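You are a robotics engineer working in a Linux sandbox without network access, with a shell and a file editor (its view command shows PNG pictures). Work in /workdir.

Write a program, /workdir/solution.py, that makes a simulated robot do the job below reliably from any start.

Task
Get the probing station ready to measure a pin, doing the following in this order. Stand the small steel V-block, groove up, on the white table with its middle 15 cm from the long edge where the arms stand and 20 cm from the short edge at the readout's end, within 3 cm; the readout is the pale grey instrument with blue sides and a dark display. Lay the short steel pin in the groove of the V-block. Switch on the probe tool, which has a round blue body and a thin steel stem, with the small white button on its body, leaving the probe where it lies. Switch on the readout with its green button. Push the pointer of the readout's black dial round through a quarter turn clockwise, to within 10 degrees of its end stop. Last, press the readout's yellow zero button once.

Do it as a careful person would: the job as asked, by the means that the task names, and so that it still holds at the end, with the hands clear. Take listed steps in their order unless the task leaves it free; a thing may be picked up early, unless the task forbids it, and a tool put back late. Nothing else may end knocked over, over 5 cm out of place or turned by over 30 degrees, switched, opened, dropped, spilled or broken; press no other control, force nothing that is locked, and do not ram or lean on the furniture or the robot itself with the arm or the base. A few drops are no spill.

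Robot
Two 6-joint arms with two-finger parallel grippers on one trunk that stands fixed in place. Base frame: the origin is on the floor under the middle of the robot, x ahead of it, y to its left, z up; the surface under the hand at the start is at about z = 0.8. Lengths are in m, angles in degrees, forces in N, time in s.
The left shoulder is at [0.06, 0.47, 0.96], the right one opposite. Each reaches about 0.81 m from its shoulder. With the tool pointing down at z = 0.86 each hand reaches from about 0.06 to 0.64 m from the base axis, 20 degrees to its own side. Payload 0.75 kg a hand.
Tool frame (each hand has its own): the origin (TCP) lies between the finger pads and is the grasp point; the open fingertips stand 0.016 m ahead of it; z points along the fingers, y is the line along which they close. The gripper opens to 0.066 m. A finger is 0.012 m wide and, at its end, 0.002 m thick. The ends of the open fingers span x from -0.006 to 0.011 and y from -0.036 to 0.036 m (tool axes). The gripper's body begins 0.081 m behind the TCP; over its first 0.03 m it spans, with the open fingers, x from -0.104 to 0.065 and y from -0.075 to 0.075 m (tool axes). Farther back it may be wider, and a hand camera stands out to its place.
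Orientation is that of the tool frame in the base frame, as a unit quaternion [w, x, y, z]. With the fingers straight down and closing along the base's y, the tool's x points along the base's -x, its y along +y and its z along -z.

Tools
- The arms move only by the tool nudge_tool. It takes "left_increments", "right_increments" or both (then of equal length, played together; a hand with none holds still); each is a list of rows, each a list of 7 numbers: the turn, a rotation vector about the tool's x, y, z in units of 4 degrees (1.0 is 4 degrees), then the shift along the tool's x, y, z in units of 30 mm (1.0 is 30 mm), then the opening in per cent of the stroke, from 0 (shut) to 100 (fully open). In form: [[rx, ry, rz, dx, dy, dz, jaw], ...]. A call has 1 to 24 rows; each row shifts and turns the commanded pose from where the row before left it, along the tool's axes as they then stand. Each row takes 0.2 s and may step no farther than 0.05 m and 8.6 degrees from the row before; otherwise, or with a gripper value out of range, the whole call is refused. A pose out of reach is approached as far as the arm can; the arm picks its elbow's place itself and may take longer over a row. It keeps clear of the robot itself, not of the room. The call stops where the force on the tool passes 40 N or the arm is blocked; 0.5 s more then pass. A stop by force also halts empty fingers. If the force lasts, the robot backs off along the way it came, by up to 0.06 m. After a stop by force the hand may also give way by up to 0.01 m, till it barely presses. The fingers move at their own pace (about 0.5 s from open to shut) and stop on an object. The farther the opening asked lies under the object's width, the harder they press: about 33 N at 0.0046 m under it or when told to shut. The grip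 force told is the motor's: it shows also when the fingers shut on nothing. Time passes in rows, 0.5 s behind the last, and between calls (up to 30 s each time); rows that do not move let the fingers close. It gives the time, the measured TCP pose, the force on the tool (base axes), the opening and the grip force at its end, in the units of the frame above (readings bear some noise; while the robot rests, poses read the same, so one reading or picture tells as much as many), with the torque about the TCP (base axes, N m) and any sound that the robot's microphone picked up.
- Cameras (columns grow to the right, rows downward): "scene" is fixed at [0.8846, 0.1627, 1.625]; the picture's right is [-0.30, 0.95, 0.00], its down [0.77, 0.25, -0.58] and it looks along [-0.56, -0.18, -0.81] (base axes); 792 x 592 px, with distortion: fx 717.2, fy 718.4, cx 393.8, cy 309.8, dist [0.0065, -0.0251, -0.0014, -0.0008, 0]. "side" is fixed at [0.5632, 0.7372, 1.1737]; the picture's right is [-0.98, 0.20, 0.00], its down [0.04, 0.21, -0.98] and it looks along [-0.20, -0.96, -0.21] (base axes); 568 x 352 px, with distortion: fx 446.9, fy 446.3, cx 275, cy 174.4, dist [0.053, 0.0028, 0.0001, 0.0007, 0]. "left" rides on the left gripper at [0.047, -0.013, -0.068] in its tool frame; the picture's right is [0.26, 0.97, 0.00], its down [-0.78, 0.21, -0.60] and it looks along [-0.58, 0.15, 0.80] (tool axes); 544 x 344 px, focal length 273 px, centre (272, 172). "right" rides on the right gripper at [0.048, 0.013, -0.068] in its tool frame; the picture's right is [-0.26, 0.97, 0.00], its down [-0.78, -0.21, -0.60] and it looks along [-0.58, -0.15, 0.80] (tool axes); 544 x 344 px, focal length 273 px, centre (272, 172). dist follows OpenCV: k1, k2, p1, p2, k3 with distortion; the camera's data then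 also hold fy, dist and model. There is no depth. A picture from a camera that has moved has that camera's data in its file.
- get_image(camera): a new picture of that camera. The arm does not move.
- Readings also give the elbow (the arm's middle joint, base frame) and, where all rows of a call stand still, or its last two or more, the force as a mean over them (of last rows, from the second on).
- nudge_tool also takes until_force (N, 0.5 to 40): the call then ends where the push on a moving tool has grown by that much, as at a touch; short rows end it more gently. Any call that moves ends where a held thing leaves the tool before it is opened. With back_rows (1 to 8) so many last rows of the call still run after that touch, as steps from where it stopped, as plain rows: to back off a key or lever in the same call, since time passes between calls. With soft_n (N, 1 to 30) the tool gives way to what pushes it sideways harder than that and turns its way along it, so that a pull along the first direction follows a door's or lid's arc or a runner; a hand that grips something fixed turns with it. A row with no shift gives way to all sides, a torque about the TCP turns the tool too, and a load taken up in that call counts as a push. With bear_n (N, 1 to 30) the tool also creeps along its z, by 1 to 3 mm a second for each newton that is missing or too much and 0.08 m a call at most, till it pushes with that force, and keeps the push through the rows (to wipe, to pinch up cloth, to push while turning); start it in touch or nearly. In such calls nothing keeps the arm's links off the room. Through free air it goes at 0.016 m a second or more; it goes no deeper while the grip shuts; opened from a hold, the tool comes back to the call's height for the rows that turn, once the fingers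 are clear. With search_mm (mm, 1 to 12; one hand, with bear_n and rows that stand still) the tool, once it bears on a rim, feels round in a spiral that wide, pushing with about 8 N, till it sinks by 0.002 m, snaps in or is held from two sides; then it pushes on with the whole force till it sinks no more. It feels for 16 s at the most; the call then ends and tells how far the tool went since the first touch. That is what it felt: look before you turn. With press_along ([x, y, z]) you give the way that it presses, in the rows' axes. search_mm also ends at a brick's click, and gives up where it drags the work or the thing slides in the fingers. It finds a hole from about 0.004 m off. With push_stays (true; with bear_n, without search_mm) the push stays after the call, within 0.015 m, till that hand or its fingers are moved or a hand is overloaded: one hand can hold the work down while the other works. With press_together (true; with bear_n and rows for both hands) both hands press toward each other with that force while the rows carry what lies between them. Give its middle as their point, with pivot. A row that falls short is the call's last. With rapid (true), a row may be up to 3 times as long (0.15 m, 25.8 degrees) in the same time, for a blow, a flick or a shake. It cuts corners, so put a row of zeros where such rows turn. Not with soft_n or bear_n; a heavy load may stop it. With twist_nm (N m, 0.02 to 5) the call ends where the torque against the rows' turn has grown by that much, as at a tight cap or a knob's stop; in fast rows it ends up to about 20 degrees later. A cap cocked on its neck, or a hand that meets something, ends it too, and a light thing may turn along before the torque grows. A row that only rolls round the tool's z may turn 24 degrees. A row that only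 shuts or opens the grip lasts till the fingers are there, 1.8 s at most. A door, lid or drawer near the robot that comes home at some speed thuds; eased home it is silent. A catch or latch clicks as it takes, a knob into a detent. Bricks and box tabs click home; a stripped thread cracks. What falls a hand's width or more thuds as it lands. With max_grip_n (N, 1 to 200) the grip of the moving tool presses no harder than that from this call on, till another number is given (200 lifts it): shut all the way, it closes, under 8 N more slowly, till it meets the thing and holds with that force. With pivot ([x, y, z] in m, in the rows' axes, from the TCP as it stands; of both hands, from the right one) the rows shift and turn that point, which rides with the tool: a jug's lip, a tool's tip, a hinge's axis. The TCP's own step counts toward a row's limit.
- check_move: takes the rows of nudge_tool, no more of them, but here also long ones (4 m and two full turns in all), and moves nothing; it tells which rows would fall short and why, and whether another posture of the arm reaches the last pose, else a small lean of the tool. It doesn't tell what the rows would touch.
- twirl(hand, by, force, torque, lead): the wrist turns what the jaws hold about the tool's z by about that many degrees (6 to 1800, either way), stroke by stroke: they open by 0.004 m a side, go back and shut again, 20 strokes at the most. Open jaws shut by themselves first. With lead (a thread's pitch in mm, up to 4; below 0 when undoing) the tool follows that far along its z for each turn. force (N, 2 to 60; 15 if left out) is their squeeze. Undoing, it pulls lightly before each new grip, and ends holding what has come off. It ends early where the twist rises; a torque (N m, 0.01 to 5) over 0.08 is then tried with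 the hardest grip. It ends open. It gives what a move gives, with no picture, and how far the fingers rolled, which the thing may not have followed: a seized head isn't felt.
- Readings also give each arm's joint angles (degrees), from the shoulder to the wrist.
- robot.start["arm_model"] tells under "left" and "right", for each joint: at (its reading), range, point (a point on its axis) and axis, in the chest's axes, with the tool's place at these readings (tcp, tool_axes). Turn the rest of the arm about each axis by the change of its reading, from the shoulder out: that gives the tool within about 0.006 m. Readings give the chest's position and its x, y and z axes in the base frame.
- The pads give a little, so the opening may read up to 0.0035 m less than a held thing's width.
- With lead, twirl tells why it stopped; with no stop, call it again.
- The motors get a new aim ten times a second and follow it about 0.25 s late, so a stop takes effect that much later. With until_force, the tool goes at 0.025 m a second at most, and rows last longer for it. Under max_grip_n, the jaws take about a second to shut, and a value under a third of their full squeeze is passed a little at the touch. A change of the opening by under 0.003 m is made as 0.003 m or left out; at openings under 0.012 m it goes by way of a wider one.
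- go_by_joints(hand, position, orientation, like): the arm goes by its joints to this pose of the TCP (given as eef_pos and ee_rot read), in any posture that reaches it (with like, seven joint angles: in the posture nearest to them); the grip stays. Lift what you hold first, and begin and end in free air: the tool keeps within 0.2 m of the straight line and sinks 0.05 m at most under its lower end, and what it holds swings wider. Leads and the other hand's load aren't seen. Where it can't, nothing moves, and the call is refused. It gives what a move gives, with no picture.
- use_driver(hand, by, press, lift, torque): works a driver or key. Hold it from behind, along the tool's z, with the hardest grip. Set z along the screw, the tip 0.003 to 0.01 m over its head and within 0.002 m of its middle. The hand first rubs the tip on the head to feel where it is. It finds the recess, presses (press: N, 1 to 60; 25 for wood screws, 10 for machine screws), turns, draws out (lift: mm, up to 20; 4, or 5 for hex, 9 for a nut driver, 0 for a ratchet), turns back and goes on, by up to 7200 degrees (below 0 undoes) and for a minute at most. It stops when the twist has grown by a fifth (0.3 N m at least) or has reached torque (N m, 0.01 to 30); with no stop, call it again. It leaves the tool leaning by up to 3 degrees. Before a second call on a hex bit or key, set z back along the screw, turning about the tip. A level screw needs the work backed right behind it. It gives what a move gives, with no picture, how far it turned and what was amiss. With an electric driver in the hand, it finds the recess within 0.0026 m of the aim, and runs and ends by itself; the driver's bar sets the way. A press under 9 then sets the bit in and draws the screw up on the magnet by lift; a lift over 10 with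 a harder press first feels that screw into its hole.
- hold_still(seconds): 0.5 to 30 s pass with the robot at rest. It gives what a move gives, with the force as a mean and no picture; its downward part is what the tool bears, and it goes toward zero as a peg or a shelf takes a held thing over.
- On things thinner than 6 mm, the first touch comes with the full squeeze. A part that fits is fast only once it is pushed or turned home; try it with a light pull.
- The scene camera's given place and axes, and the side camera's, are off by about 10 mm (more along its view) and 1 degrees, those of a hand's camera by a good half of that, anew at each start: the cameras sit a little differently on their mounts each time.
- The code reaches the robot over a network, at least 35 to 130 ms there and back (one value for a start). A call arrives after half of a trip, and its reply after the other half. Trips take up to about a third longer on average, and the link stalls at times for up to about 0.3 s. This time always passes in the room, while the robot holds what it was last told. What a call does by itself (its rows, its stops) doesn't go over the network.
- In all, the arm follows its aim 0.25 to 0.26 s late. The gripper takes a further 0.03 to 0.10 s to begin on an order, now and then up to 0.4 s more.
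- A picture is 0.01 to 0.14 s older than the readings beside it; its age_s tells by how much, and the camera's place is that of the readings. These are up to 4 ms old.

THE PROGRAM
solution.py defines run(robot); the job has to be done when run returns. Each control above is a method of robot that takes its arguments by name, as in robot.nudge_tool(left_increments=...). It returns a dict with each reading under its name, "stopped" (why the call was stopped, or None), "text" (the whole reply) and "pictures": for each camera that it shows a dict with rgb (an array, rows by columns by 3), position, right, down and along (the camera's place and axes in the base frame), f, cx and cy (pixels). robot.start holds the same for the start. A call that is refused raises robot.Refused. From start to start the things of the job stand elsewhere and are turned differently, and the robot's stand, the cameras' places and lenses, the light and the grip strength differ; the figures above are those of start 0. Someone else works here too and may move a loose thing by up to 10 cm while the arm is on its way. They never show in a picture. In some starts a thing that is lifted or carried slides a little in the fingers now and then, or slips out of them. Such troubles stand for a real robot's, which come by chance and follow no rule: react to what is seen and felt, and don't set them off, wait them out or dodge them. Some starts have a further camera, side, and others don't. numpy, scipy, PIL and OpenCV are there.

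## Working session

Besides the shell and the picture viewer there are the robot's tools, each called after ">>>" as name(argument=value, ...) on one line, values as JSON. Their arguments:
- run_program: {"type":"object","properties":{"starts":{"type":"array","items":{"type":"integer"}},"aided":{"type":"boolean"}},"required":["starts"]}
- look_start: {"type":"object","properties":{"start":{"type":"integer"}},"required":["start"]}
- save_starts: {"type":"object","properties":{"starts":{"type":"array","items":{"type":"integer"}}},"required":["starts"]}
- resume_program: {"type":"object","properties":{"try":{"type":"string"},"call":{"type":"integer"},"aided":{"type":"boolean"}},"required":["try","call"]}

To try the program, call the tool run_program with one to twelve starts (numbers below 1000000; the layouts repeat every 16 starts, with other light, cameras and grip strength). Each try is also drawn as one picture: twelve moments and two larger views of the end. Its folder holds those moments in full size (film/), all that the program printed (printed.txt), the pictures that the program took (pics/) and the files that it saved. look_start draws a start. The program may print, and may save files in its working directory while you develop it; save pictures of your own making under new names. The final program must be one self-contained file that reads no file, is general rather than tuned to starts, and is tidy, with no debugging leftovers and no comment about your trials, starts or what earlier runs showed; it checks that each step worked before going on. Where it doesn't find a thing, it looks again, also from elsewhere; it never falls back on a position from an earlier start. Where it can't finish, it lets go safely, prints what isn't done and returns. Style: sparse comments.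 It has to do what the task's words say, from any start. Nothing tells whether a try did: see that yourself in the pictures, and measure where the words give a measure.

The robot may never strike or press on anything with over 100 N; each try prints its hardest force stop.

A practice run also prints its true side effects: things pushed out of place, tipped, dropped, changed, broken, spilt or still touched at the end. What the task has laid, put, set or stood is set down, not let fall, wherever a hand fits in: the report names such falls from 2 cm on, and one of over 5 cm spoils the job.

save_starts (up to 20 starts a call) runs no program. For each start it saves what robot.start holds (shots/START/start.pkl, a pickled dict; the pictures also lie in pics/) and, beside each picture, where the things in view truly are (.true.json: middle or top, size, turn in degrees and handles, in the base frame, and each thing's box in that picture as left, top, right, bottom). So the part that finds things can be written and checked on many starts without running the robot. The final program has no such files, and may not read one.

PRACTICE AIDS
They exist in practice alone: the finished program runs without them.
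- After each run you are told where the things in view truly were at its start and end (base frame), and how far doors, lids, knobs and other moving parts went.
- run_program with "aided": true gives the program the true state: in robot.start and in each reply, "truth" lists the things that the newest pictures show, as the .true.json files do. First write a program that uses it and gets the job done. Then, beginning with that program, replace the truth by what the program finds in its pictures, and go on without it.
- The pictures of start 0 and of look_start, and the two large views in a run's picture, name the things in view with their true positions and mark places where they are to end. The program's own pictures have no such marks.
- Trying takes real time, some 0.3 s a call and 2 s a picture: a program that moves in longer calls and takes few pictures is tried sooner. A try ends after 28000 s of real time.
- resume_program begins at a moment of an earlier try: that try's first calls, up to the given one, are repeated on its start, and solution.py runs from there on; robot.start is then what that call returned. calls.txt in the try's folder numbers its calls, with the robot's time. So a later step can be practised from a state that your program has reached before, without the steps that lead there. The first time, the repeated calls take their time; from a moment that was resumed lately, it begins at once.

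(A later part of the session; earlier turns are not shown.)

>>> run_program(starts=[1016,1017,1018,1019,1020,1021,1022,1023])

```text
start 1016: the program ran to its end; ended at 210 s after 129 calls; force stops 0; side effects: none; picture: runs/028_start1016/film.png
truly, at the start (base frame, m): vee block middle [0.454, 0.001, 0.816], turned -144.0 degrees; table readout end top [0.38, -0.08, 0.8], turned -90.0 degrees; steel dowel pin middle [0.32, -0.05, 0.804], turned -90.0 degrees; probe power button middle [0.527, 0.19, 0.865], slid to -0.0 (shut 0.0, open 0.002); readout power button middle [0.647, 0.191, 0.918], slid to -0.0 (shut 0.0, open 0.002); readout mode dial middle [0.652, 0.078, 0.924], turned to 0.0 degrees (shut 0.0, open 90.0); readout zero button middle [0.647, 0.143, 0.918], slid to -0.0 (shut 0.0, open 0.002); probe roller middle [0.365, 0.19, 0.832], turned to -0.0 degrees (shut 0.0, open 360.0); eraser middle [0.3, -0.17, 0.806], turned -90.0 degrees; probe tool middle [0.452, 0.19, 0.832], turned -90.0 degrees; masking tape middle [0.35, -0.35, 0.812], turned -90.0 degrees
truly, at the end (base frame, m): vee block middle [0.388, 0.082, 0.816], turned -136.0 degrees; table readout end top [0.38, -0.08, 0.8], turned -90.0 degrees; steel dowel pin middle [0.39, 0.081, 0.823], turned 44.0 degrees; probe power button middle [0.527, 0.192, 0.865], slid to -0.0 (shut 0.0, open 0.002); readout power button middle [0.647, 0.191, 0.918], slid to -0.0 (shut 0.0, open 0.002); readout mode dial middle [0.652, 0.078, 0.924], turned to 90.0 degrees (shut 0.0, open 90.0); readout zero button middle [0.647, 0.143, 0.918], slid to -0.0 (shut 0.0, open 0.002); marker pen middle [0.35, -0.5, 0.809], turned -90.0 degrees; masking tape middle [0.35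, -0.35, 0.812], turned -90.0 degrees; probe roller middle [0.365, 0.191, 0.832], turned to -0.0 degrees (shut 0.0, open 360.0); reference ball middle [0.53, -0.3, 0.844], turned -90.0 degrees
truly, parts that move: probe power button slides from 0 (shut) to 2 (open) mm: -0 at the start, -0 to 2 on the way, -0 at the end; readout power button slides from 0 (shut) to 2 (open) mm: -0 at the start, -0 to 0.9 on the way, -0 at the end; readout mode dial turns from 0 (shut) to 90 (open) degrees: 0 at the start, 0 to 90 on the way, 90 at the end; readout zero button slides from 0 (shut) to 2 (open) mm: -0 at the start, -0 to 2 on the way, -0 at the end; probe roller turns from 0 (shut) to 360 (open) degrees: -0 at the start, -0 to -0 on the way, -0 at the end; bench supply switch turns from 0 (shut) to 90 (open) degrees: 90 at the start, 90 to 90 on the way, 90 at the end

start 1017: the program ran to its end; ended at 228 s after 135 calls; force stops 0; side effects: none; picture: runs/028_start1017/film.png
truly, at the start (base frame, m): vee block middle [0.498, -0.091, 0.816], turned 155.0 degrees; table readout end top [0.38, -0.08, 0.8], turned -90.0 degrees; steel dowel pin middle [0.32, -0.05, 0.804], turned -90.0 degrees; probe power button middle [0.526, 0.19, 0.865], slid to -0.0 (shut 0.0, open 0.002); readout power button middle [0.647, 0.191, 0.918], slid to -0.0 (shut 0.0, open 0.002); readout mode dial middle [0.652, 0.078, 0.924], turned to 0.0 degrees (shut 0.0, open 90.0); readout zero button middle [0.647, 0.143, 0.918], slid to -0.0 (shut 0.0, open 0.002); probe roller middle [0.365, 0.19, 0.832], turned to -0.0 degrees (shut 0.0, open 360.0); eraser middle [0.3, -0.17, 0.806], turned -90.0 degrees; probe tool middle [0.452, 0.19, 0.832], turned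 -90.0 degrees; masking tape middle [0.35, -0.35, 0.812], turned -90.0 degrees
truly, at the end (base frame, m): vee block middle [0.381, 0.085, 0.816], turned 162.0 degrees; table readout end top [0.38, -0.08, 0.8], turned -90.0 degrees; steel dowel pin middle [0.381, 0.085, 0.823], turned -18.0 degrees; probe power button middle [0.526, 0.189, 0.865], slid to -0.0 (shut 0.0, open 0.002); readout power button middle [0.647, 0.191, 0.918], slid to -0.0 (shut 0.0, open 0.002); readout mode dial middle [0.652, 0.078, 0.924], turned to 90.0 degrees (shut 0.0, open 90.0); readout zero button middle [0.647, 0.143, 0.918], slid to -0.0 (shut 0.0, open 0.002); marker pen middle [0.35, -0.5, 0.809], turned -90.0 degrees; masking tape middle [0.35, -0.35, 0.812], turned -90.0 degrees; probe roller middle [0.365, 0.19, 0.832], turned to 0.0 degrees (shut 0.0, open 360.0); reference ball middle [0.53, -0.3, 0.844], turned -90.0 degrees
truly, parts that move: probe power button slides from 0 (shut) to 2 (open) mm: -0 at the start, -0 to 1.1 on the way, -0 at the end; readout power button slides from 0 (shut) to 2 (open) mm: -0 at the start, -0 to 1.3 on the way, -0 at the end; readout mode dial turns from 0 (shut) to 90 (open) degrees: 0 at the start, 0 to 90 on the way, 90 at the end; readout zero button slides from 0 (shut) to 2 (open) mm: -0 at the start, -0 to 1.1 on the way, -0 at the end; probe roller turns from 0 (shut) to 360 (open) degrees: -0 at the start, -0 to -0 on the way, 0 at the end; bench supply switch turns from 0 (shut) to 90 (open) degrees: 90 at the start, 90 to 90 on the way, 90 at the end

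start 1018: the program ran to its end; ended at 275 s after 162 calls; force stops 0; side effects: none; picture: runs/028_start1018/film.png
truly, at the start (base frame, m): vee block middle [0.429, -0.053, 0.816], turned -85.0 degrees; table readout end top [0.43, -0.03, 0.8], turned -90.0 degrees; steel dowel pin middle [0.37, 0.0, 0.804], turned -90.0 degrees; probe power button middle [0.576, 0.24, 0.865], slid to -0.0 (shut 0.0, open 0.002); readout power button middle [0.697, 0.241, 0.918], slid to -0.0 (shut 0.0, open 0.002); readout mode dial middle [0.702, 0.128, 0.924], turned to 0.0 degrees (shut 0.0, open 90.0); readout zero button middle [0.697, 0.193, 0.918], slid to -0.0 (shut 0.0, open 0.002); probe roller middle [0.415, 0.24, 0.832], turned to -0.0 degrees (shut 0.0, open 360.0); marker pen middle [0.4, -0.45, 0.809], turned -90.0 degrees; masking tape middle [0.4, -0.3, 0.812], turned -90.0 degrees; probe tool middle [0.502, 0.24, 0.832], turned -90.0 degrees
truly, at the end (base frame, m): vee block middle [0.428, 0.124, 0.816], turned -4.0 degrees; table readout end top [0.43, -0.03, 0.8], turned -90.0 degrees; steel dowel pin middle [0.428, 0.126, 0.823], turned -28.0 degrees; probe power button middle [0.576, 0.239, 0.865], slid to -0.0 (shut 0.0, open 0.002); readout power button middle [0.697, 0.241, 0.918], slid to -0.0 (shut 0.0, open 0.002); readout mode dial middle [0.702, 0.128, 0.924], turned to 90.0 degrees (shut 0.0, open 90.0); readout zero button middle [0.697, 0.193, 0.918], slid to -0.0 (shut 0.0, open 0.002); marker pen middle [0.4, -0.45, 0.809], turned -90.0 degrees; masking tape middle [0.4, -0.3, 0.812], turned -90.0 degrees; probe roller middle [0.415, 0.239, 0.832], turned to 0.0 degrees (shut 0.0, open 360.0)
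truly, parts that move: probe power button slides from 0 (shut) to 2 (open) mm: -0 at the start, -0 to 1.9 on the way, -0 at the end; readout power button slides from 0 (shut) to 2 (open) mm: -0 at the start, -0 to 1.2 on the way, -0 at the end; readout mode dial turns from 0 (shut) to 90 (open) degrees: 0 at the start, 0 to 90 on the way, 90 at the end; readout zero button slides from 0 (shut) to 2 (open) mm: -0 at the start, -0 to 1.3 on the way, -0 at the end; probe roller turns from 0 (shut) to 360 (open) degrees: -0 at the start, -0 to -0 on the way, 0 at the end

start 1019: the program ran to its end; ended at 202 s after 130 calls; force stops 0; side effects: none; picture: runs/028_start1019/film.png
truly, at the start (base frame, m): vee block middle [0.476, -0.017, 0.816], turned 15.0 degrees; table readout end top [0.38, -0.08, 0.8], turned -90.0 degrees; steel dowel pin middle [0.32, -0.05, 0.804], turned -90.0 degrees; probe power button middle [0.526, 0.19, 0.865], slid to -0.0 (shut 0.0, open 0.002); readout power button middle [0.647, 0.191, 0.918], slid to -0.0 (shut 0.0, open 0.002); readout mode dial middle [0.652, 0.078, 0.924], turned to 0.0 degrees (shut 0.0, open 90.0); readout zero button middle [0.647, 0.143, 0.918], slid to -0.0 (shut 0.0, open 0.002); probe roller middle [0.365, 0.19, 0.832], turned to -0.0 degrees (shut 0.0, open 360.0); marker pen middle [0.35, -0.5, 0.809], turned -90.0 degrees; masking tape middle [0.35, -0.35, 0.812], turned -90.0 degrees; probe tool middle [0.452, 0.19, 0.832], turned -90.0 degrees; reference ball middle [0.53, -0.3, 0.844], turned -90.0 degrees
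truly, at the end (base frame, m): vee block middle [0.387, 0.077, 0.816], turned 31.0 degrees; table readout end top [0.38, -0.08, 0.8], turned -90.0 degrees; steel dowel pin middle [0.387, 0.078, 0.823], turned -149.0 degrees; probe power button middle [0.526, 0.19, 0.865], slid to -0.0 (shut 0.0, open 0.002); readout power button middle [0.647, 0.191, 0.918], slid to -0.0 (shut 0.0, open 0.002); readout mode dial middle [0.652, 0.078, 0.924], turned to 90.0 degrees (shut 0.0, open 90.0); readout zero button middle [0.647, 0.143, 0.918], slid to -0.0 (shut 0.0, open 0.002); marker pen middle [0.35, -0.5, 0.809], turned -90.0 degrees; masking tape middle [0.35, -0.35, 0.812], turned -90.0 degrees; probe roller middle [0.365, 0.19, 0.832], turned to 0.0 degrees (shut 0.0, open 360.0); reference ball middle [0.53, -0.3, 0.844], turned -90.0 degrees
truly, parts that move: probe power button slides from 0 (shut) to 2 (open) mm: -0 at the start, -0 to 2 on the way, -0 at the end; readout power button slides from 0 (shut) to 2 (open) mm: -0 at the start, -0 to 1.5 on the way, -0 at the end; readout mode dial turns from 0 (shut) to 90 (open) degrees: 0 at the start, 0 to 90 on the way, 90 at the end; readout zero button slides from 0 (shut) to 2 (open) mm: -0 at the start, -0 to 1.6 on the way, -0 at the end; probe roller turns from 0 (shut) to 360 (open) degrees: -0 at the start, -0 to -0 on the way, 0 at the end

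start 1020: the program ran to its end; ended at 228 s after 138 calls; force stops 0; side effects: none; picture: runs/028_start1020/film.png
truly, at the start (base frame, m): vee block middle [0.522, -0.111, 0.816], turned 136.0 degrees; table readout end top [0.43, -0.03, 0.8], turned -90.0 degrees; steel dowel pin middle [0.37, 0.0, 0.804], turned -90.0 degrees; probe power button middle [0.576, 0.24, 0.865], slid to -0.0 (shut 0.0, open 0.002); readout power button middle [0.697, 0.241, 0.918], slid to -0.0 (shut 0.0, open 0.002); readout mode dial middle [0.702, 0.128, 0.924], turned to 0.0 degrees (shut 0.0, open 90.0); readout zero button middle [0.697, 0.193, 0.918], slid to -0.0 (shut 0.0, open 0.002); probe roller middle [0.415, 0.24, 0.832], turned to -0.0 degrees (shut 0.0, open 360.0); marker pen middle [0.4, -0.45, 0.809], turned -90.0 degrees; masking tape middle [0.4, -0.3, 0.812], turned -90.0 degrees; probe tool middle [0.502, 0.24, 0.832], turned -90.0 degrees
truly, at the end (base frame, m): vee block middle [0.434, 0.134, 0.816], turned 148.0 degrees; table readout end top [0.43, -0.03, 0.8], turned -90.0 degrees; steel dowel pin middle [0.437, 0.138, 0.823], turned -32.0 degrees; probe power button middle [0.576, 0.239, 0.865], slid to -0.0 (shut 0.0, open 0.002); readout power button middle [0.697, 0.241, 0.918], slid to -0.0 (shut 0.0, open 0.002); readout mode dial middle [0.702, 0.128, 0.924], turned to 90.0 degrees (shut 0.0, open 90.0); readout zero button middle [0.697, 0.193, 0.918], slid to -0.0 (shut 0.0, open 0.002); marker pen middle [0.4, -0.45, 0.809], turned -90.0 degrees; masking tape middle [0.4, -0.3, 0.812], turned -90.0 degrees; probe roller middle [0.415, 0.24, 0.832], turned to 0.0 degrees (shut 0.0, open 360.0)
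truly, parts that move: probe power button slides from 0 (shut) to 2 (open) mm: -0 at the start, -0 to 2 on the way, -0 at the end; readout power button slides from 0 (shut) to 2 (open) mm: -0 at the start, -0 to 2 on the way, -0 at the end; readout mode dial turns from 0 (shut) to 90 (open) degrees: 0 at the start, 0 to 90 on the way, 90 at the end; readout zero button slides from 0 (shut) to 2 (open) mm: -0 at the start, -0 to 0.6 on the way, -0 at the end; probe roller turns from 0 (shut) to 360 (open) degrees: -0 at the start, -0 to -0 on the way, 0 at the end

start 1021: the program ran to its end; ended at 223 s after 140 calls; force stops 0; side effects: none; picture: runs/028_start1021/film.png
truly, at the start (base frame, m): vee block middle [0.437, -0.112, 0.816], turned -113.0 degrees; table readout end top [0.38, -0.03, 0.8], turned -90.0 degrees; steel dowel pin middle [0.32, 0.0, 0.804], turned -90.0 degrees; probe power button middle [0.526, 0.24, 0.865], slid to -0.0 (shut 0.0, open 0.002); readout power button middle [0.647, 0.241, 0.918], slid to -0.0 (shut 0.0, open 0.002); readout mode dial middle [0.652, 0.128, 0.924], turned to 0.0 degrees (shut 0.0, open 90.0); readout zero button middle [0.647, 0.193, 0.918], slid to -0.0 (shut 0.0, open 0.002); probe roller middle [0.365, 0.24, 0.832], turned to -0.0 degrees (shut 0.0, open 360.0); eraser middle [0.3, -0.12, 0.806], turned -90.0 degrees; probe tool middle [0.452, 0.24, 0.832], turned -90.0 degrees; masking tape middle [0.35, -0.3, 0.812], turned -90.0 degrees
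truly, at the end (base frame, m): vee block middle [0.388, 0.127, 0.816], turned -119.0 degrees; table readout end top [0.38, -0.03, 0.8], turned -90.0 degrees; steel dowel pin middle [0.388, 0.127, 0.823], turned 61.0 degrees; probe power button middle [0.526, 0.24, 0.865], slid to -0.0 (shut 0.0, open 0.002); readout power button middle [0.647, 0.241, 0.918], slid to -0.0 (shut 0.0, open 0.002); readout mode dial middle [0.652, 0.128, 0.924], turned to 90.0 degrees (shut 0.0, open 90.0); readout zero button middle [0.647, 0.193, 0.918], slid to -0.0 (shut 0.0, open 0.002); marker pen middle [0.35, -0.45, 0.809], turned -90.0 degrees; masking tape middle [0.35, -0.3, 0.812], turned -90.0 degrees; probe roller middle [0.365, 0.24, 0.832], turned to 0.0 degrees (shut 0.0, open 360.0)
truly, parts that move: probe power button slides from 0 (shut) to 2 (open) mm: -0 at the start, -0 to 0.8 on the way, -0 at the end; readout power button slides from 0 (shut) to 2 (open) mm: -0 at the start, -0 to 2 on the way, -0 at the end; readout mode dial turns from 0 (shut) to 90 (open) degrees: 0 at the start, 0 to 90 on the way, 90 at the end; readout zero button slides from 0 (shut) to 2 (open) mm: -0 at the start, -0 to 1.5 on the way, -0 at the end; probe roller turns from 0 (shut) to 360 (open) degrees: -0 at the start, -0 to -0 on the way, 0 at the end

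start 1022: the program ran to its end; ended at 269 s after 154 calls; force stops 0; side effects: none; picture: runs/028_start1022/film.png
truly, at the start (base frame, m): vee block middle [0.46, -0.142, 0.816], turned 160.0 degrees; table readout end top [0.38, -0.08, 0.8], turned -90.0 degrees; steel dowel pin middle [0.32, -0.05, 0.804], turned -90.0 degrees; probe power button middle [0.526, 0.19, 0.865], slid to -0.0 (shut 0.0, open 0.002); readout power button middle [0.647, 0.191, 0.918], slid to -0.0 (shut 0.0, open 0.002); readout mode dial middle [0.652, 0.078, 0.924], turned to 0.0 degrees (shut 0.0, open 90.0); readout zero button middle [0.647, 0.143, 0.918], slid to -0.0 (shut 0.0, open 0.002); probe roller middle [0.365, 0.19, 0.832], turned to -0.0 degrees (shut 0.0, open 360.0); marker pen middle [0.35, -0.5, 0.809], turned -90.0 degrees; masking tape middle [0.35, -0.35, 0.812], turned -90.0 degrees; probe tool middle [0.452, 0.19, 0.832], turned -90.0 degrees; reference ball middle [0.53, -0.3, 0.844], turned -90.0 degrees
truly, at the end (base frame, m): vee block middle [0.395, 0.086, 0.816], turned 159.0 degrees; table readout end top [0.38, -0.08, 0.8], turned -90.0 degrees; steel dowel pin middle [0.399, 0.097, 0.823], turned -21.0 degrees; probe power button middle [0.527, 0.189, 0.865], slid to -0.0 (shut 0.0, open 0.002); readout power button middle [0.647, 0.191, 0.918], slid to -0.0 (shut 0.0, open 0.002); readout mode dial middle [0.652, 0.078, 0.924], turned to 90.0 degrees (shut 0.0, open 90.0); readout zero button middle [0.647, 0.143, 0.918], slid to -0.0 (shut 0.0, open 0.002); marker pen middle [0.35, -0.5, 0.809], turned -90.0 degrees; masking tape middle [0.35, -0.35, 0.812], turned -90.0 degrees; probe roller middle [0.365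, 0.19, 0.832], turned to -0.0 degrees (shut 0.0, open 360.0); reference ball middle [0.53, -0.3, 0.844], turned -90.0 degrees
truly, parts that move: probe power button slides from 0 (shut) to 2 (open) mm: -0 at the start, -0 to 2 on the way, -0 at the end; readout power button slides from 0 (shut) to 2 (open) mm: -0 at the start, -0 to 1.1 on the way, -0 at the end; readout mode dial turns from 0 (shut) to 90 (open) degrees: 0 at the start, 0 to 90 on the way, 90 at the end; readout zero button slides from 0 (shut) to 2 (open) mm: -0 at the start, -0 to 1 on the way, -0 at the end; probe roller turns from 0 (shut) to 360 (open) degrees: -0 at the start, -0 to -0 on the way, -0 at the end; bench supply switch turns from 0 (shut) to 90 (open) degrees: 90 at the start, 90 to 90 on the way, 90 at the end

start 1023: the program ran to its end; ended at 205 s after 130 calls; force stops 0; side effects: none; picture: runs/028_start1023/film.png
truly, at the start (base frame, m): vee block middle [0.408, -0.026, 0.816], turned -132.0 degrees; table readout end top [0.38, -0.08, 0.8], turned -90.0 degrees; steel dowel pin middle [0.32, -0.05, 0.804], turned -90.0 degrees; probe power button middle [0.527, 0.19, 0.865], slid to -0.0 (shut 0.0, open 0.002); readout power button middle [0.647, 0.191, 0.918], slid to -0.0 (shut 0.0, open 0.002); readout mode dial middle [0.652, 0.078, 0.924], turned to 0.0 degrees (shut 0.0, open 90.0); readout zero button middle [0.647, 0.143, 0.918], slid to -0.0 (shut 0.0, open 0.002); probe roller middle [0.365, 0.19, 0.832], turned to -0.0 degrees (shut 0.0, open 360.0); eraser middle [0.3, -0.17, 0.806], turned -90.0 degrees; probe tool middle [0.452, 0.19, 0.832], turned -90.0 degrees; masking tape middle [0.35, -0.35, 0.812], turned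 -90.0 degrees
truly, at the end (base frame, m): vee block middle [0.382, 0.08, 0.816], turned -141.0 degrees; table readout end top [0.38, -0.08, 0.8], turned -90.0 degrees; steel dowel pin middle [0.383, 0.079, 0.823], turned 155.0 degrees; probe power button middle [0.527, 0.191, 0.865], slid to -0.0 (shut 0.0, open 0.002); readout power button middle [0.647, 0.191, 0.918], slid to -0.0 (shut 0.0, open 0.002); readout mode dial middle [0.652, 0.078, 0.924], turned to 90.0 degrees (shut 0.0, open 90.0); readout zero button middle [0.647, 0.143, 0.918], slid to -0.0 (shut 0.0, open 0.002); marker pen middle [0.35, -0.5, 0.809], turned -90.0 degrees; masking tape middle [0.35, -0.35, 0.812], turned -90.0 degrees; probe roller middle [0.365, 0.19, 0.832], turned to 0.0 degrees (shut 0.0, open 360.0); reference ball middle [0.53, -0.3, 0.844], turned -90.0 degrees
truly, parts that move: probe power button slides from 0 (shut) to 2 (open) mm: -0 at the start, -0 to 1.7 on the way, -0 at the end; readout power button slides from 0 (shut) to 2 (open) mm: -0 at the start, -0 to 1.8 on the way, -0 at the end; readout mode dial turns from 0 (shut) to 90 (open) degrees: 0 at the start, 0 to 90 on the way, 90 at the end; readout zero button slides from 0 (shut) to 2 (open) mm: -0 at the start, -0 to 1.8 on the way, -0 at the end; probe roller turns from 0 (shut) to 360 (open) degrees: -0 at the start, -0 to -0 on the way, 0 at the end; bench supply switch turns from 0 (shut) to 90 (open) degrees: 90 at the start, 90 to 90 on the way, 90 at the end
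```

```bash
cd /workdir && cat dev/verify.py && python3 dev/verify.py 28; for d in runs/028_*; do echo "$d: printed=$(wc -c < $d/printed.txt)"; done; ls runs/028_start1023 runs/028_start1023/film; ls runs/028_start1023/pics | tail -20
```

```text
exec(open('/workdir/dev/lib.py').read())
import glob
ims=[]
for d in sorted(glob.glob(f'/workdir/runs/{int(sys.argv[1]):03d}_start*')):
    P=sorted(glob.glob(d+'/pics/*.png'))
    P=[p for p in P if not os.path.basename(p).startswith('000')]
    info=[]
    for p in P:
        j=json.load(open(p[:-3]+'json')); j['rgb']=cv2.imread(p)[:,:,::-1]
        info.append((p,View(j),'scene' in p))
    hand=[(p,v) for p,v,s in info if not s]
    # the last picture with the probe's button close by, and all later ones
    k=None
    for i,(p,v) in enumerate(hand):
        c=v.p+0.12*v.R@[0,-0.33,0.94]
        if abs(c[2]-0.87)<0.025 and v.R[2,1]>-0.95:
            s,at=find_probe(v,c,0.03)
            if s>0.5: k,pt=i,at
    later=hand[k+1:]
    name=d.split('start')[1]
    v=hand[k][1]; c=v.project(pt)
    row=[lab(draw(v,circle(pt,0.0001,3),(c[0]-68,c[1]-58,136,86),2.25,g=0.9),name+' probe')]
    lit=[i for i,(p,v) in enumerate(later) if ((v.rgb[...,1]/v.white[1]>0.6)&(v.rgb[...,1]>1.3*v.rgb[...,0])).sum()>0]
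    pick=[later[2],later[-1]]
    row+=[lab(cv2.resize(cv2.rotate(cv2.imread(p),cv2.ROTATE_180) if 0 else cv2.imread(p),(306,194)),f'{name} {os.path.basename(p)[:3]} of {len(later)}') for p,v in pick]
    row[0]=cv2.resize(row[0],(306,194)); ims+=row
    C=open(d+'/calls.txt').read().split('\n'); C=[c.split()[-1] for c in C if c.strip()]
    print(name,'panel pictures',len(later),'tail',''.join({'get_image':'I','nudge_tool':'n','go_by_joints':'J'}.get(c,'?') for c in C[-45:]))
sheet(ims,6,1)
1016 panel pictures 6 tail nnnnnnJnnInnInnnnnnnnnnnnnnnnnnnnInInnnnnnnJI
1017 panel pictures 6 tail nInnnnnJnnInnInnnnnnnnnnnnnnnnnnnnnInInnnnnJI
1018 panel pictures 8 tail nInnInnnnnnnnnnnnnnnnnInInnnnnnJIJnnInnJnInnJ
1019 panel pictures 6 tail nnnnnnJnnInnInnnnnnnnnnnnnnnnnnnnnnInInnnnnJI
1020 panel pictures 6 tail nnnnnnnJnnInnInnnnnnnnnnnnnnnnnnnnnInInnnnnJI
1021 panel pictures 6 tail nJnnInnInnnnnnnnnnnnnnnnnnnnnnnnnInInnnnnnnJI
1022 panel pictures 8 tail nnInnInnnnnnnnnnnnnnnnnInInnnnnJIJnnInnJnInnJ
1023 panel pictures 6 tail nnnnnJnnInnInnnnnnnnnnnnnnnnnnnnnnInInnnnnnJI
runs/028_start1016: printed=0
runs/028_start1017: printed=0
runs/028_start1018: printed=0
runs/028_start1019: printed=0
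runs/028_start1020: printed=0
runs/028_start1021: printed=0
runs/028_start1022: printed=0
runs/028_start1023: printed=0
runs/028_start1023:
calls.txt
film
film.png
pics
printed.txt
solution.py

runs/028_start1023/film:
00_0s.png
01_23s.png
02_39s.png
03_59s.png
04_77s.png
05_90s.png
06_108s.png
07_118s.png
08_140s.png
09_166s.png
10_185s.png
11_205s.png
081_left.json
081_left.png
091_left.json
091_left.png
093_left.json
093_left.png
100_left.json
100_left.png
103_left.json
103_left.png
115_left.json
115_left.png
119_left.json
119_left.png
145_left.json
145_left.png
147_left.json
147_left.png
156_scene.json
156_scene.png
```

View /workdir/pics/a.png

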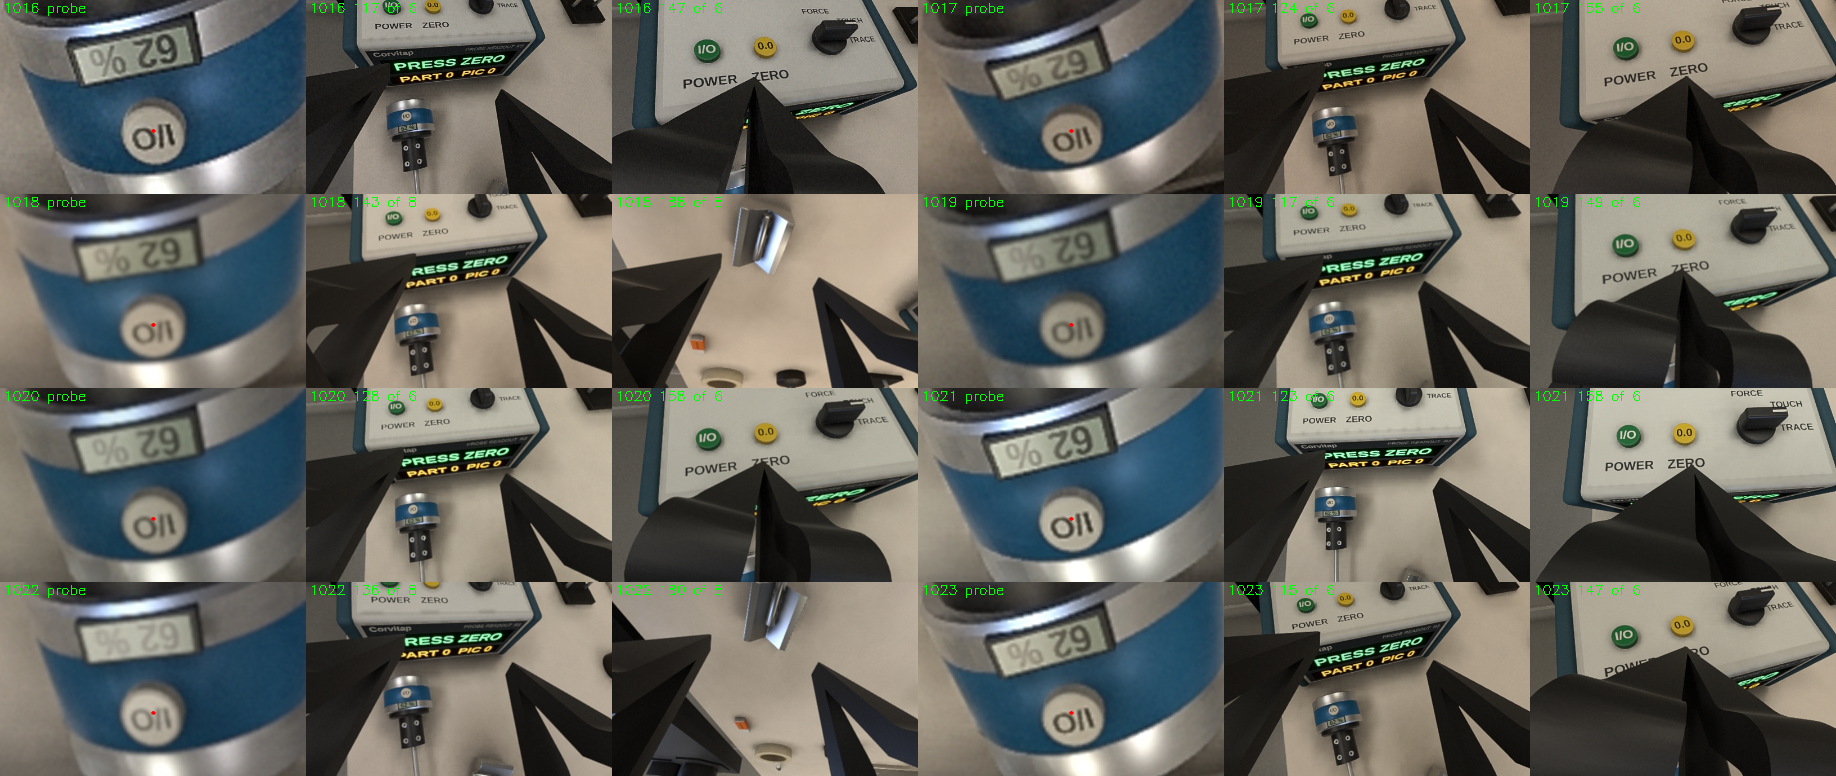

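View /workdir/runs/028_start1023/film.png

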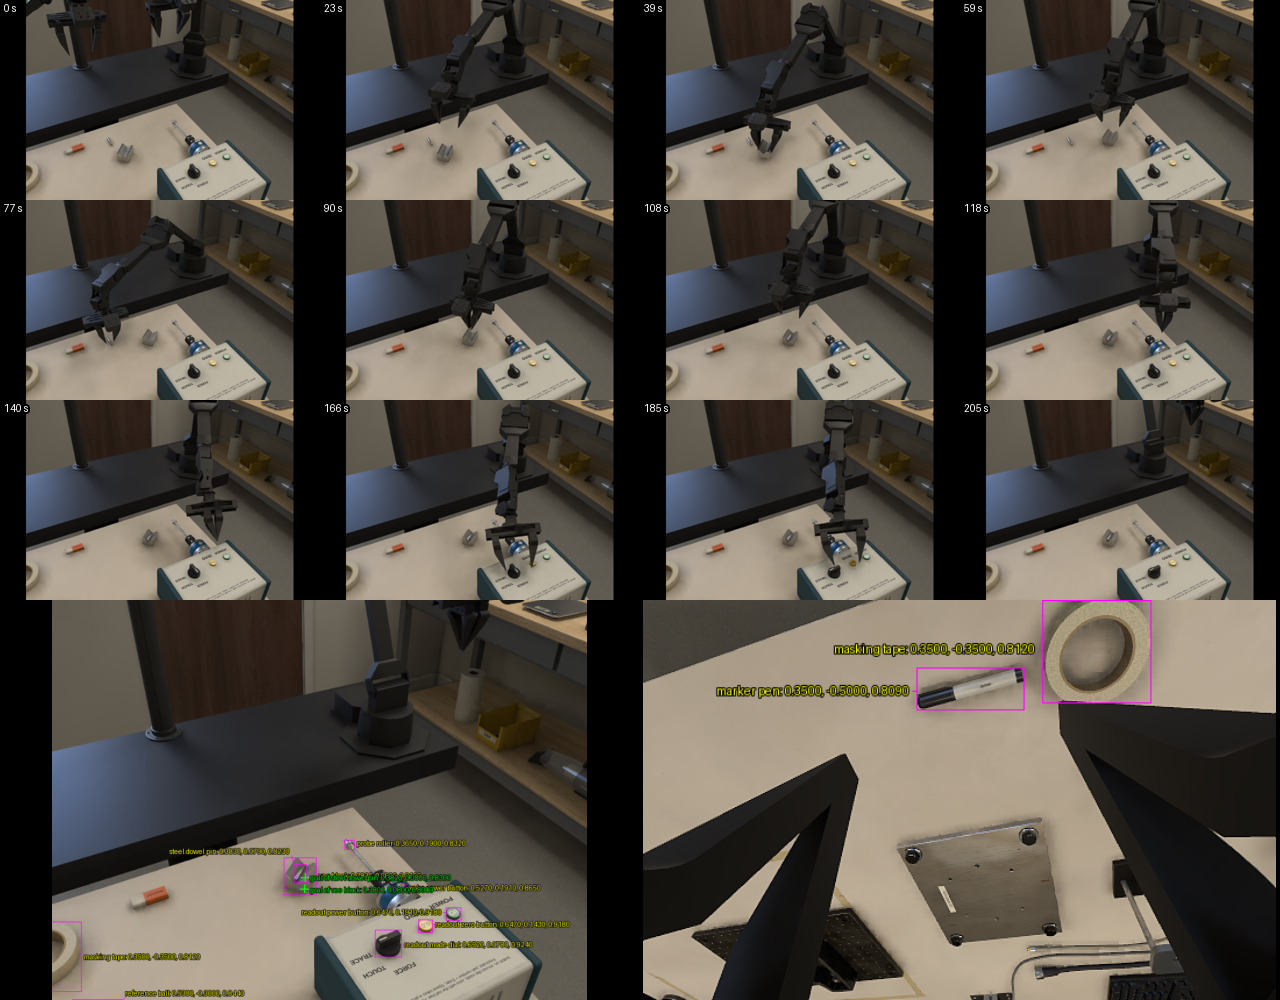

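```bash
cd /workdir && cat dev/lib.py | head -60; echo ------; grep -n "^def \|^class \|    def " solution.py; echo; tail -5 runs/028_start1020/calls.txt; cat runs/028_start1020/pics/$(ls runs/028_start1020/pics | grep left.json | tail -3 | head -1)
```

```text
import sys,pickle,json,os
sys.path.insert(0,'/workdir/dev')
for f in ('arm','cam','see','hand','job'):
    if os.path.exists(f'/workdir/dev/{f}.py'): exec(compile(open(f'/workdir/dev/{f}.py').read(),f,'exec'))
from sheet import sheet,lab
np.set_printoptions(precision=4, suppress=True, linewidth=200)
def qmat(q): return Rotation.from_quat([q[1],q[2],q[3],q[0]]).as_matrix()
def start(s): return pickle.load(open(f'/workdir/shots/{s}/start.pkl','rb'))
def truth(s):
    T={}
    for c in start(s)['pictures']:
        for t in json.load(open(f'/workdir/shots/{s}/pics/000_{c}.true.json'))['things']: T[t['name']]=t
    return T
def draw(view,edges,box=None,s=3,g=0.7,col=(0,0,255),size=None):
    px=view.project(edges[:,0])
    if box is None:
        c=(px.min(0)+px.max(0))/2; r=max((px.max(0)-px.min(0)).max()/2*1.25,12)
        box=(c[0]-r,c[1]-r,2*r,2*r)
    if size: s=size/box[2]
    M=np.array([[s,0,-box[0]*s],[0,s,-box[1]*s]],float)
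    im=cv2.warpAffine((255*(view.rgb[:,:,::-1]/255)**g).astype(np.uint8),M,(int(round(box[2]*s)),int(round(box[3]*s))),flags=cv2.INTER_CUBIC)
    for p in px: cv2.circle(im,tuple(int(v) for v in np.clip((p-box[:2])*s*8,-1e5,1e5)),8,col,-1,cv2.LINE_AA,3)
    return im
------
15:class Failed(Exception):
19:def rot(vector):
23:def rotvec(R):
27:def about_z(angle):
31:def heading(angle):
35:def wrap(angle, period=2 * np.pi):
39:def attitude(yaw, tilt=0.0, roll=0.0):
44:class Kinematics:
47:    def __init__(self, start, side):
58:    def forward(self, q, jacobian=False):
71:    def inverse(self, p, R, q):
84:    def pitch(self, wrist):
92:    def solve(self, p, R):
110:class Arm:
115:    def __init__(self, robot, side):
122:    def read(self, reply):
133:    def lag(self, q):
140:    def neutral(self, q):
143:    def lead(self, target, at, command):
148:    def jump(self, command):
161:    def send(self, commands):
181:    def follow(self, path):
191:    def line(self, p, R=None, speed=0.08):
201:    def reach(self, p, R, speed=0.05, within=0.002):
208:    def travel(self, p, R):
218:    def lower(self, p, R, past):
228:    def push(self, p, R, force):
234:    def relax(self):
237:    def grip(self, width):
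244:class View:
247:    def __init__(self, picture):
262:    def project(self, points):
273:    def hide(self, points, margin=0):
279:    def levelled(self, lean):
284:    def scale(self, point):
289:def sample(image, pixels):
297:def segment(a, b, count, margin=0.1):
304:def circle(centre, radius, count, u=(1, 0, 0), v=(0, 1, 0), span=(0, 2 * np.pi)):
309:def edge_pixels(view, edges):
317:def best_shift(view, edges, shifts, contrast=None):
327:def fit_edges(view, model, x, spread, ranges, prior=None, contrast=None):
376:class Top:
379:    def __init__(self, view, z, centre, radius, step, yaw=0.0):
391:    def point(self, column, row):
395:    def slope(self, blur):
399:    def spot(self, image, inner, outer):
408:def block_model():
430:def block_outline(eye):
437:def pin_outline(eye):
446:def steel_field(top):
461:def stencil(view, outline, place, top, size):
479:def scan(view, outline, centre, radius, z=TABLE, yaws=np.radians(np.arange(0, 180, 7.5))):
513:def find_panel(view, centre, radius):
536:def find_probe(view, centre, radius):
551:def find_corner(view, centre, radius, yaw, slack):
578:def place_of(view, points, x, z):
584:def fit_thing(view, outline, x, z, ranges=(0.004, 0.003, 0.002, 0.001, 0), contrast=None):
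591:def shift_thing(view, outline, x, z, steps, heights, contrast=None):
597:def fit_block(view, guess, pull=0.0):
607:def measure_block(view, centre, radius):
620:def remeasure_block(view, block):
626:def measure_pin(view, centre, radius):
634:def pin_in_groove(view, block):
646:def probe_figures(view, button, yaw):
661:def display_lit(view, panel):
668:def panel_outline(eye):
678:def measure_panel(view, guess):
687:def dial_angle(view, panel):
709:class Hand(Arm):
712:    def __init__(self, robot, side):
719:    def calibrate(self, view):
734:    def look(self):
746:    def within_reach(self, p, R, most=0.55):
752:    def bearing(self, point):
756:    def vantage(self, point, R, distance):
780:def stance(point, R, tool_point, height):
787:def gap(a, b):
792:def strain(hand, p, R):
800:class Job:
801:    def __init__(self, robot):
812:    def rise(self, hand):
817:    def park(self, but=None):
823:    def bring(self, hand, p, R, opening=OPEN):
834:    def look_at(self, hand, R, point, distance, opening=OPEN):
840:    def overview(self, picture=None):
845:    def views(self):
856:    def search(self, name, find, first=None):
863:    def hide_readout(self, view):
868:    def hide_steel(self, view):
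876:    def doubt(self, place):
880:    def spot_panel(self, view):
884:    def spot_probe(self, view):
888:    def spot_corner(self, view):
892:    def spot(self, view, outline, way):
898:    def spot_block(self, view):
901:    def spot_pin(self, view):
904:    def survey(self):
936:    def map_clutter(self, view):
943:    def unmap(self, thing, size):
947:    def cluttered(self, points):
953:    def near_readout(self, points):
957:    def effort(self, hand, point, headings, way, height):
969:    def options(self, thing, target, way, rise=0.0, headings=HEADINGS):
987:    def reachable(self, thing, way):
990:    def easy_pose(self, hands, point):
995:    def plan_block(self):
1011:    def plan_pin(self, pin):
1017:    def holding(self, hand, width):
1020:    def hover(self, hand, thing, R, way, distance):
1027:    def inspect(self, move, thing, measure):
1042:    def carry(self, hand, p, R, width, within=0.01):
1050:    def back_off(self, hand, distance=0.05):
1053:    def under(self, move):
1058:    def move_block(self, move):
1086:    def view_block(self, hand, R, distance):
1093:    def block_stands(self, slack):
1097:    def stand_block(self, slack=0.012):
1115:    def take_pin(self, move):
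1124:    def put_pin(self, move):
1149:    def view_groove(self, move, distance):
1152:    def pin_laid(self):
1159:    def lay_pin(self):
1187:    def lay_pin_or_free_it(self):
1189:        def cost(spot):
1205:    def keep_block(self):
1216:    def press(self, hand, R, point, corner):
1229:    def switch_probe(self):
1251:    def on_panel(self, point):
1254:    def face_panel(self):
1269:    def view_panel(self, control):
1289:    def press_panel(self, button):
1293:    def switch_readout(self):
1301:    def push_dial(self, hand, R, angle):
1327:    def turn_dial(self):
1337:    def zero(self):
1341:    def leave(self):
1349:def run(robot):

134 222.5 s nudge_tool
135 224.1 s nudge_tool
136 225.3 s nudge_tool
137 228.1 s go_by_joints
138 228.1 s get_image
{"position": [0.6076, 0.1731, 1.03], "right": [-0.1708, -0.98, 0.1015], "down": [-0.9253, 0.1242, -0.3583], "along": [0.3385, -0.1551, -0.9281], "f": 273.2, "cx": 272.0, "cy": 172.0, "age_s": 0.11}
```

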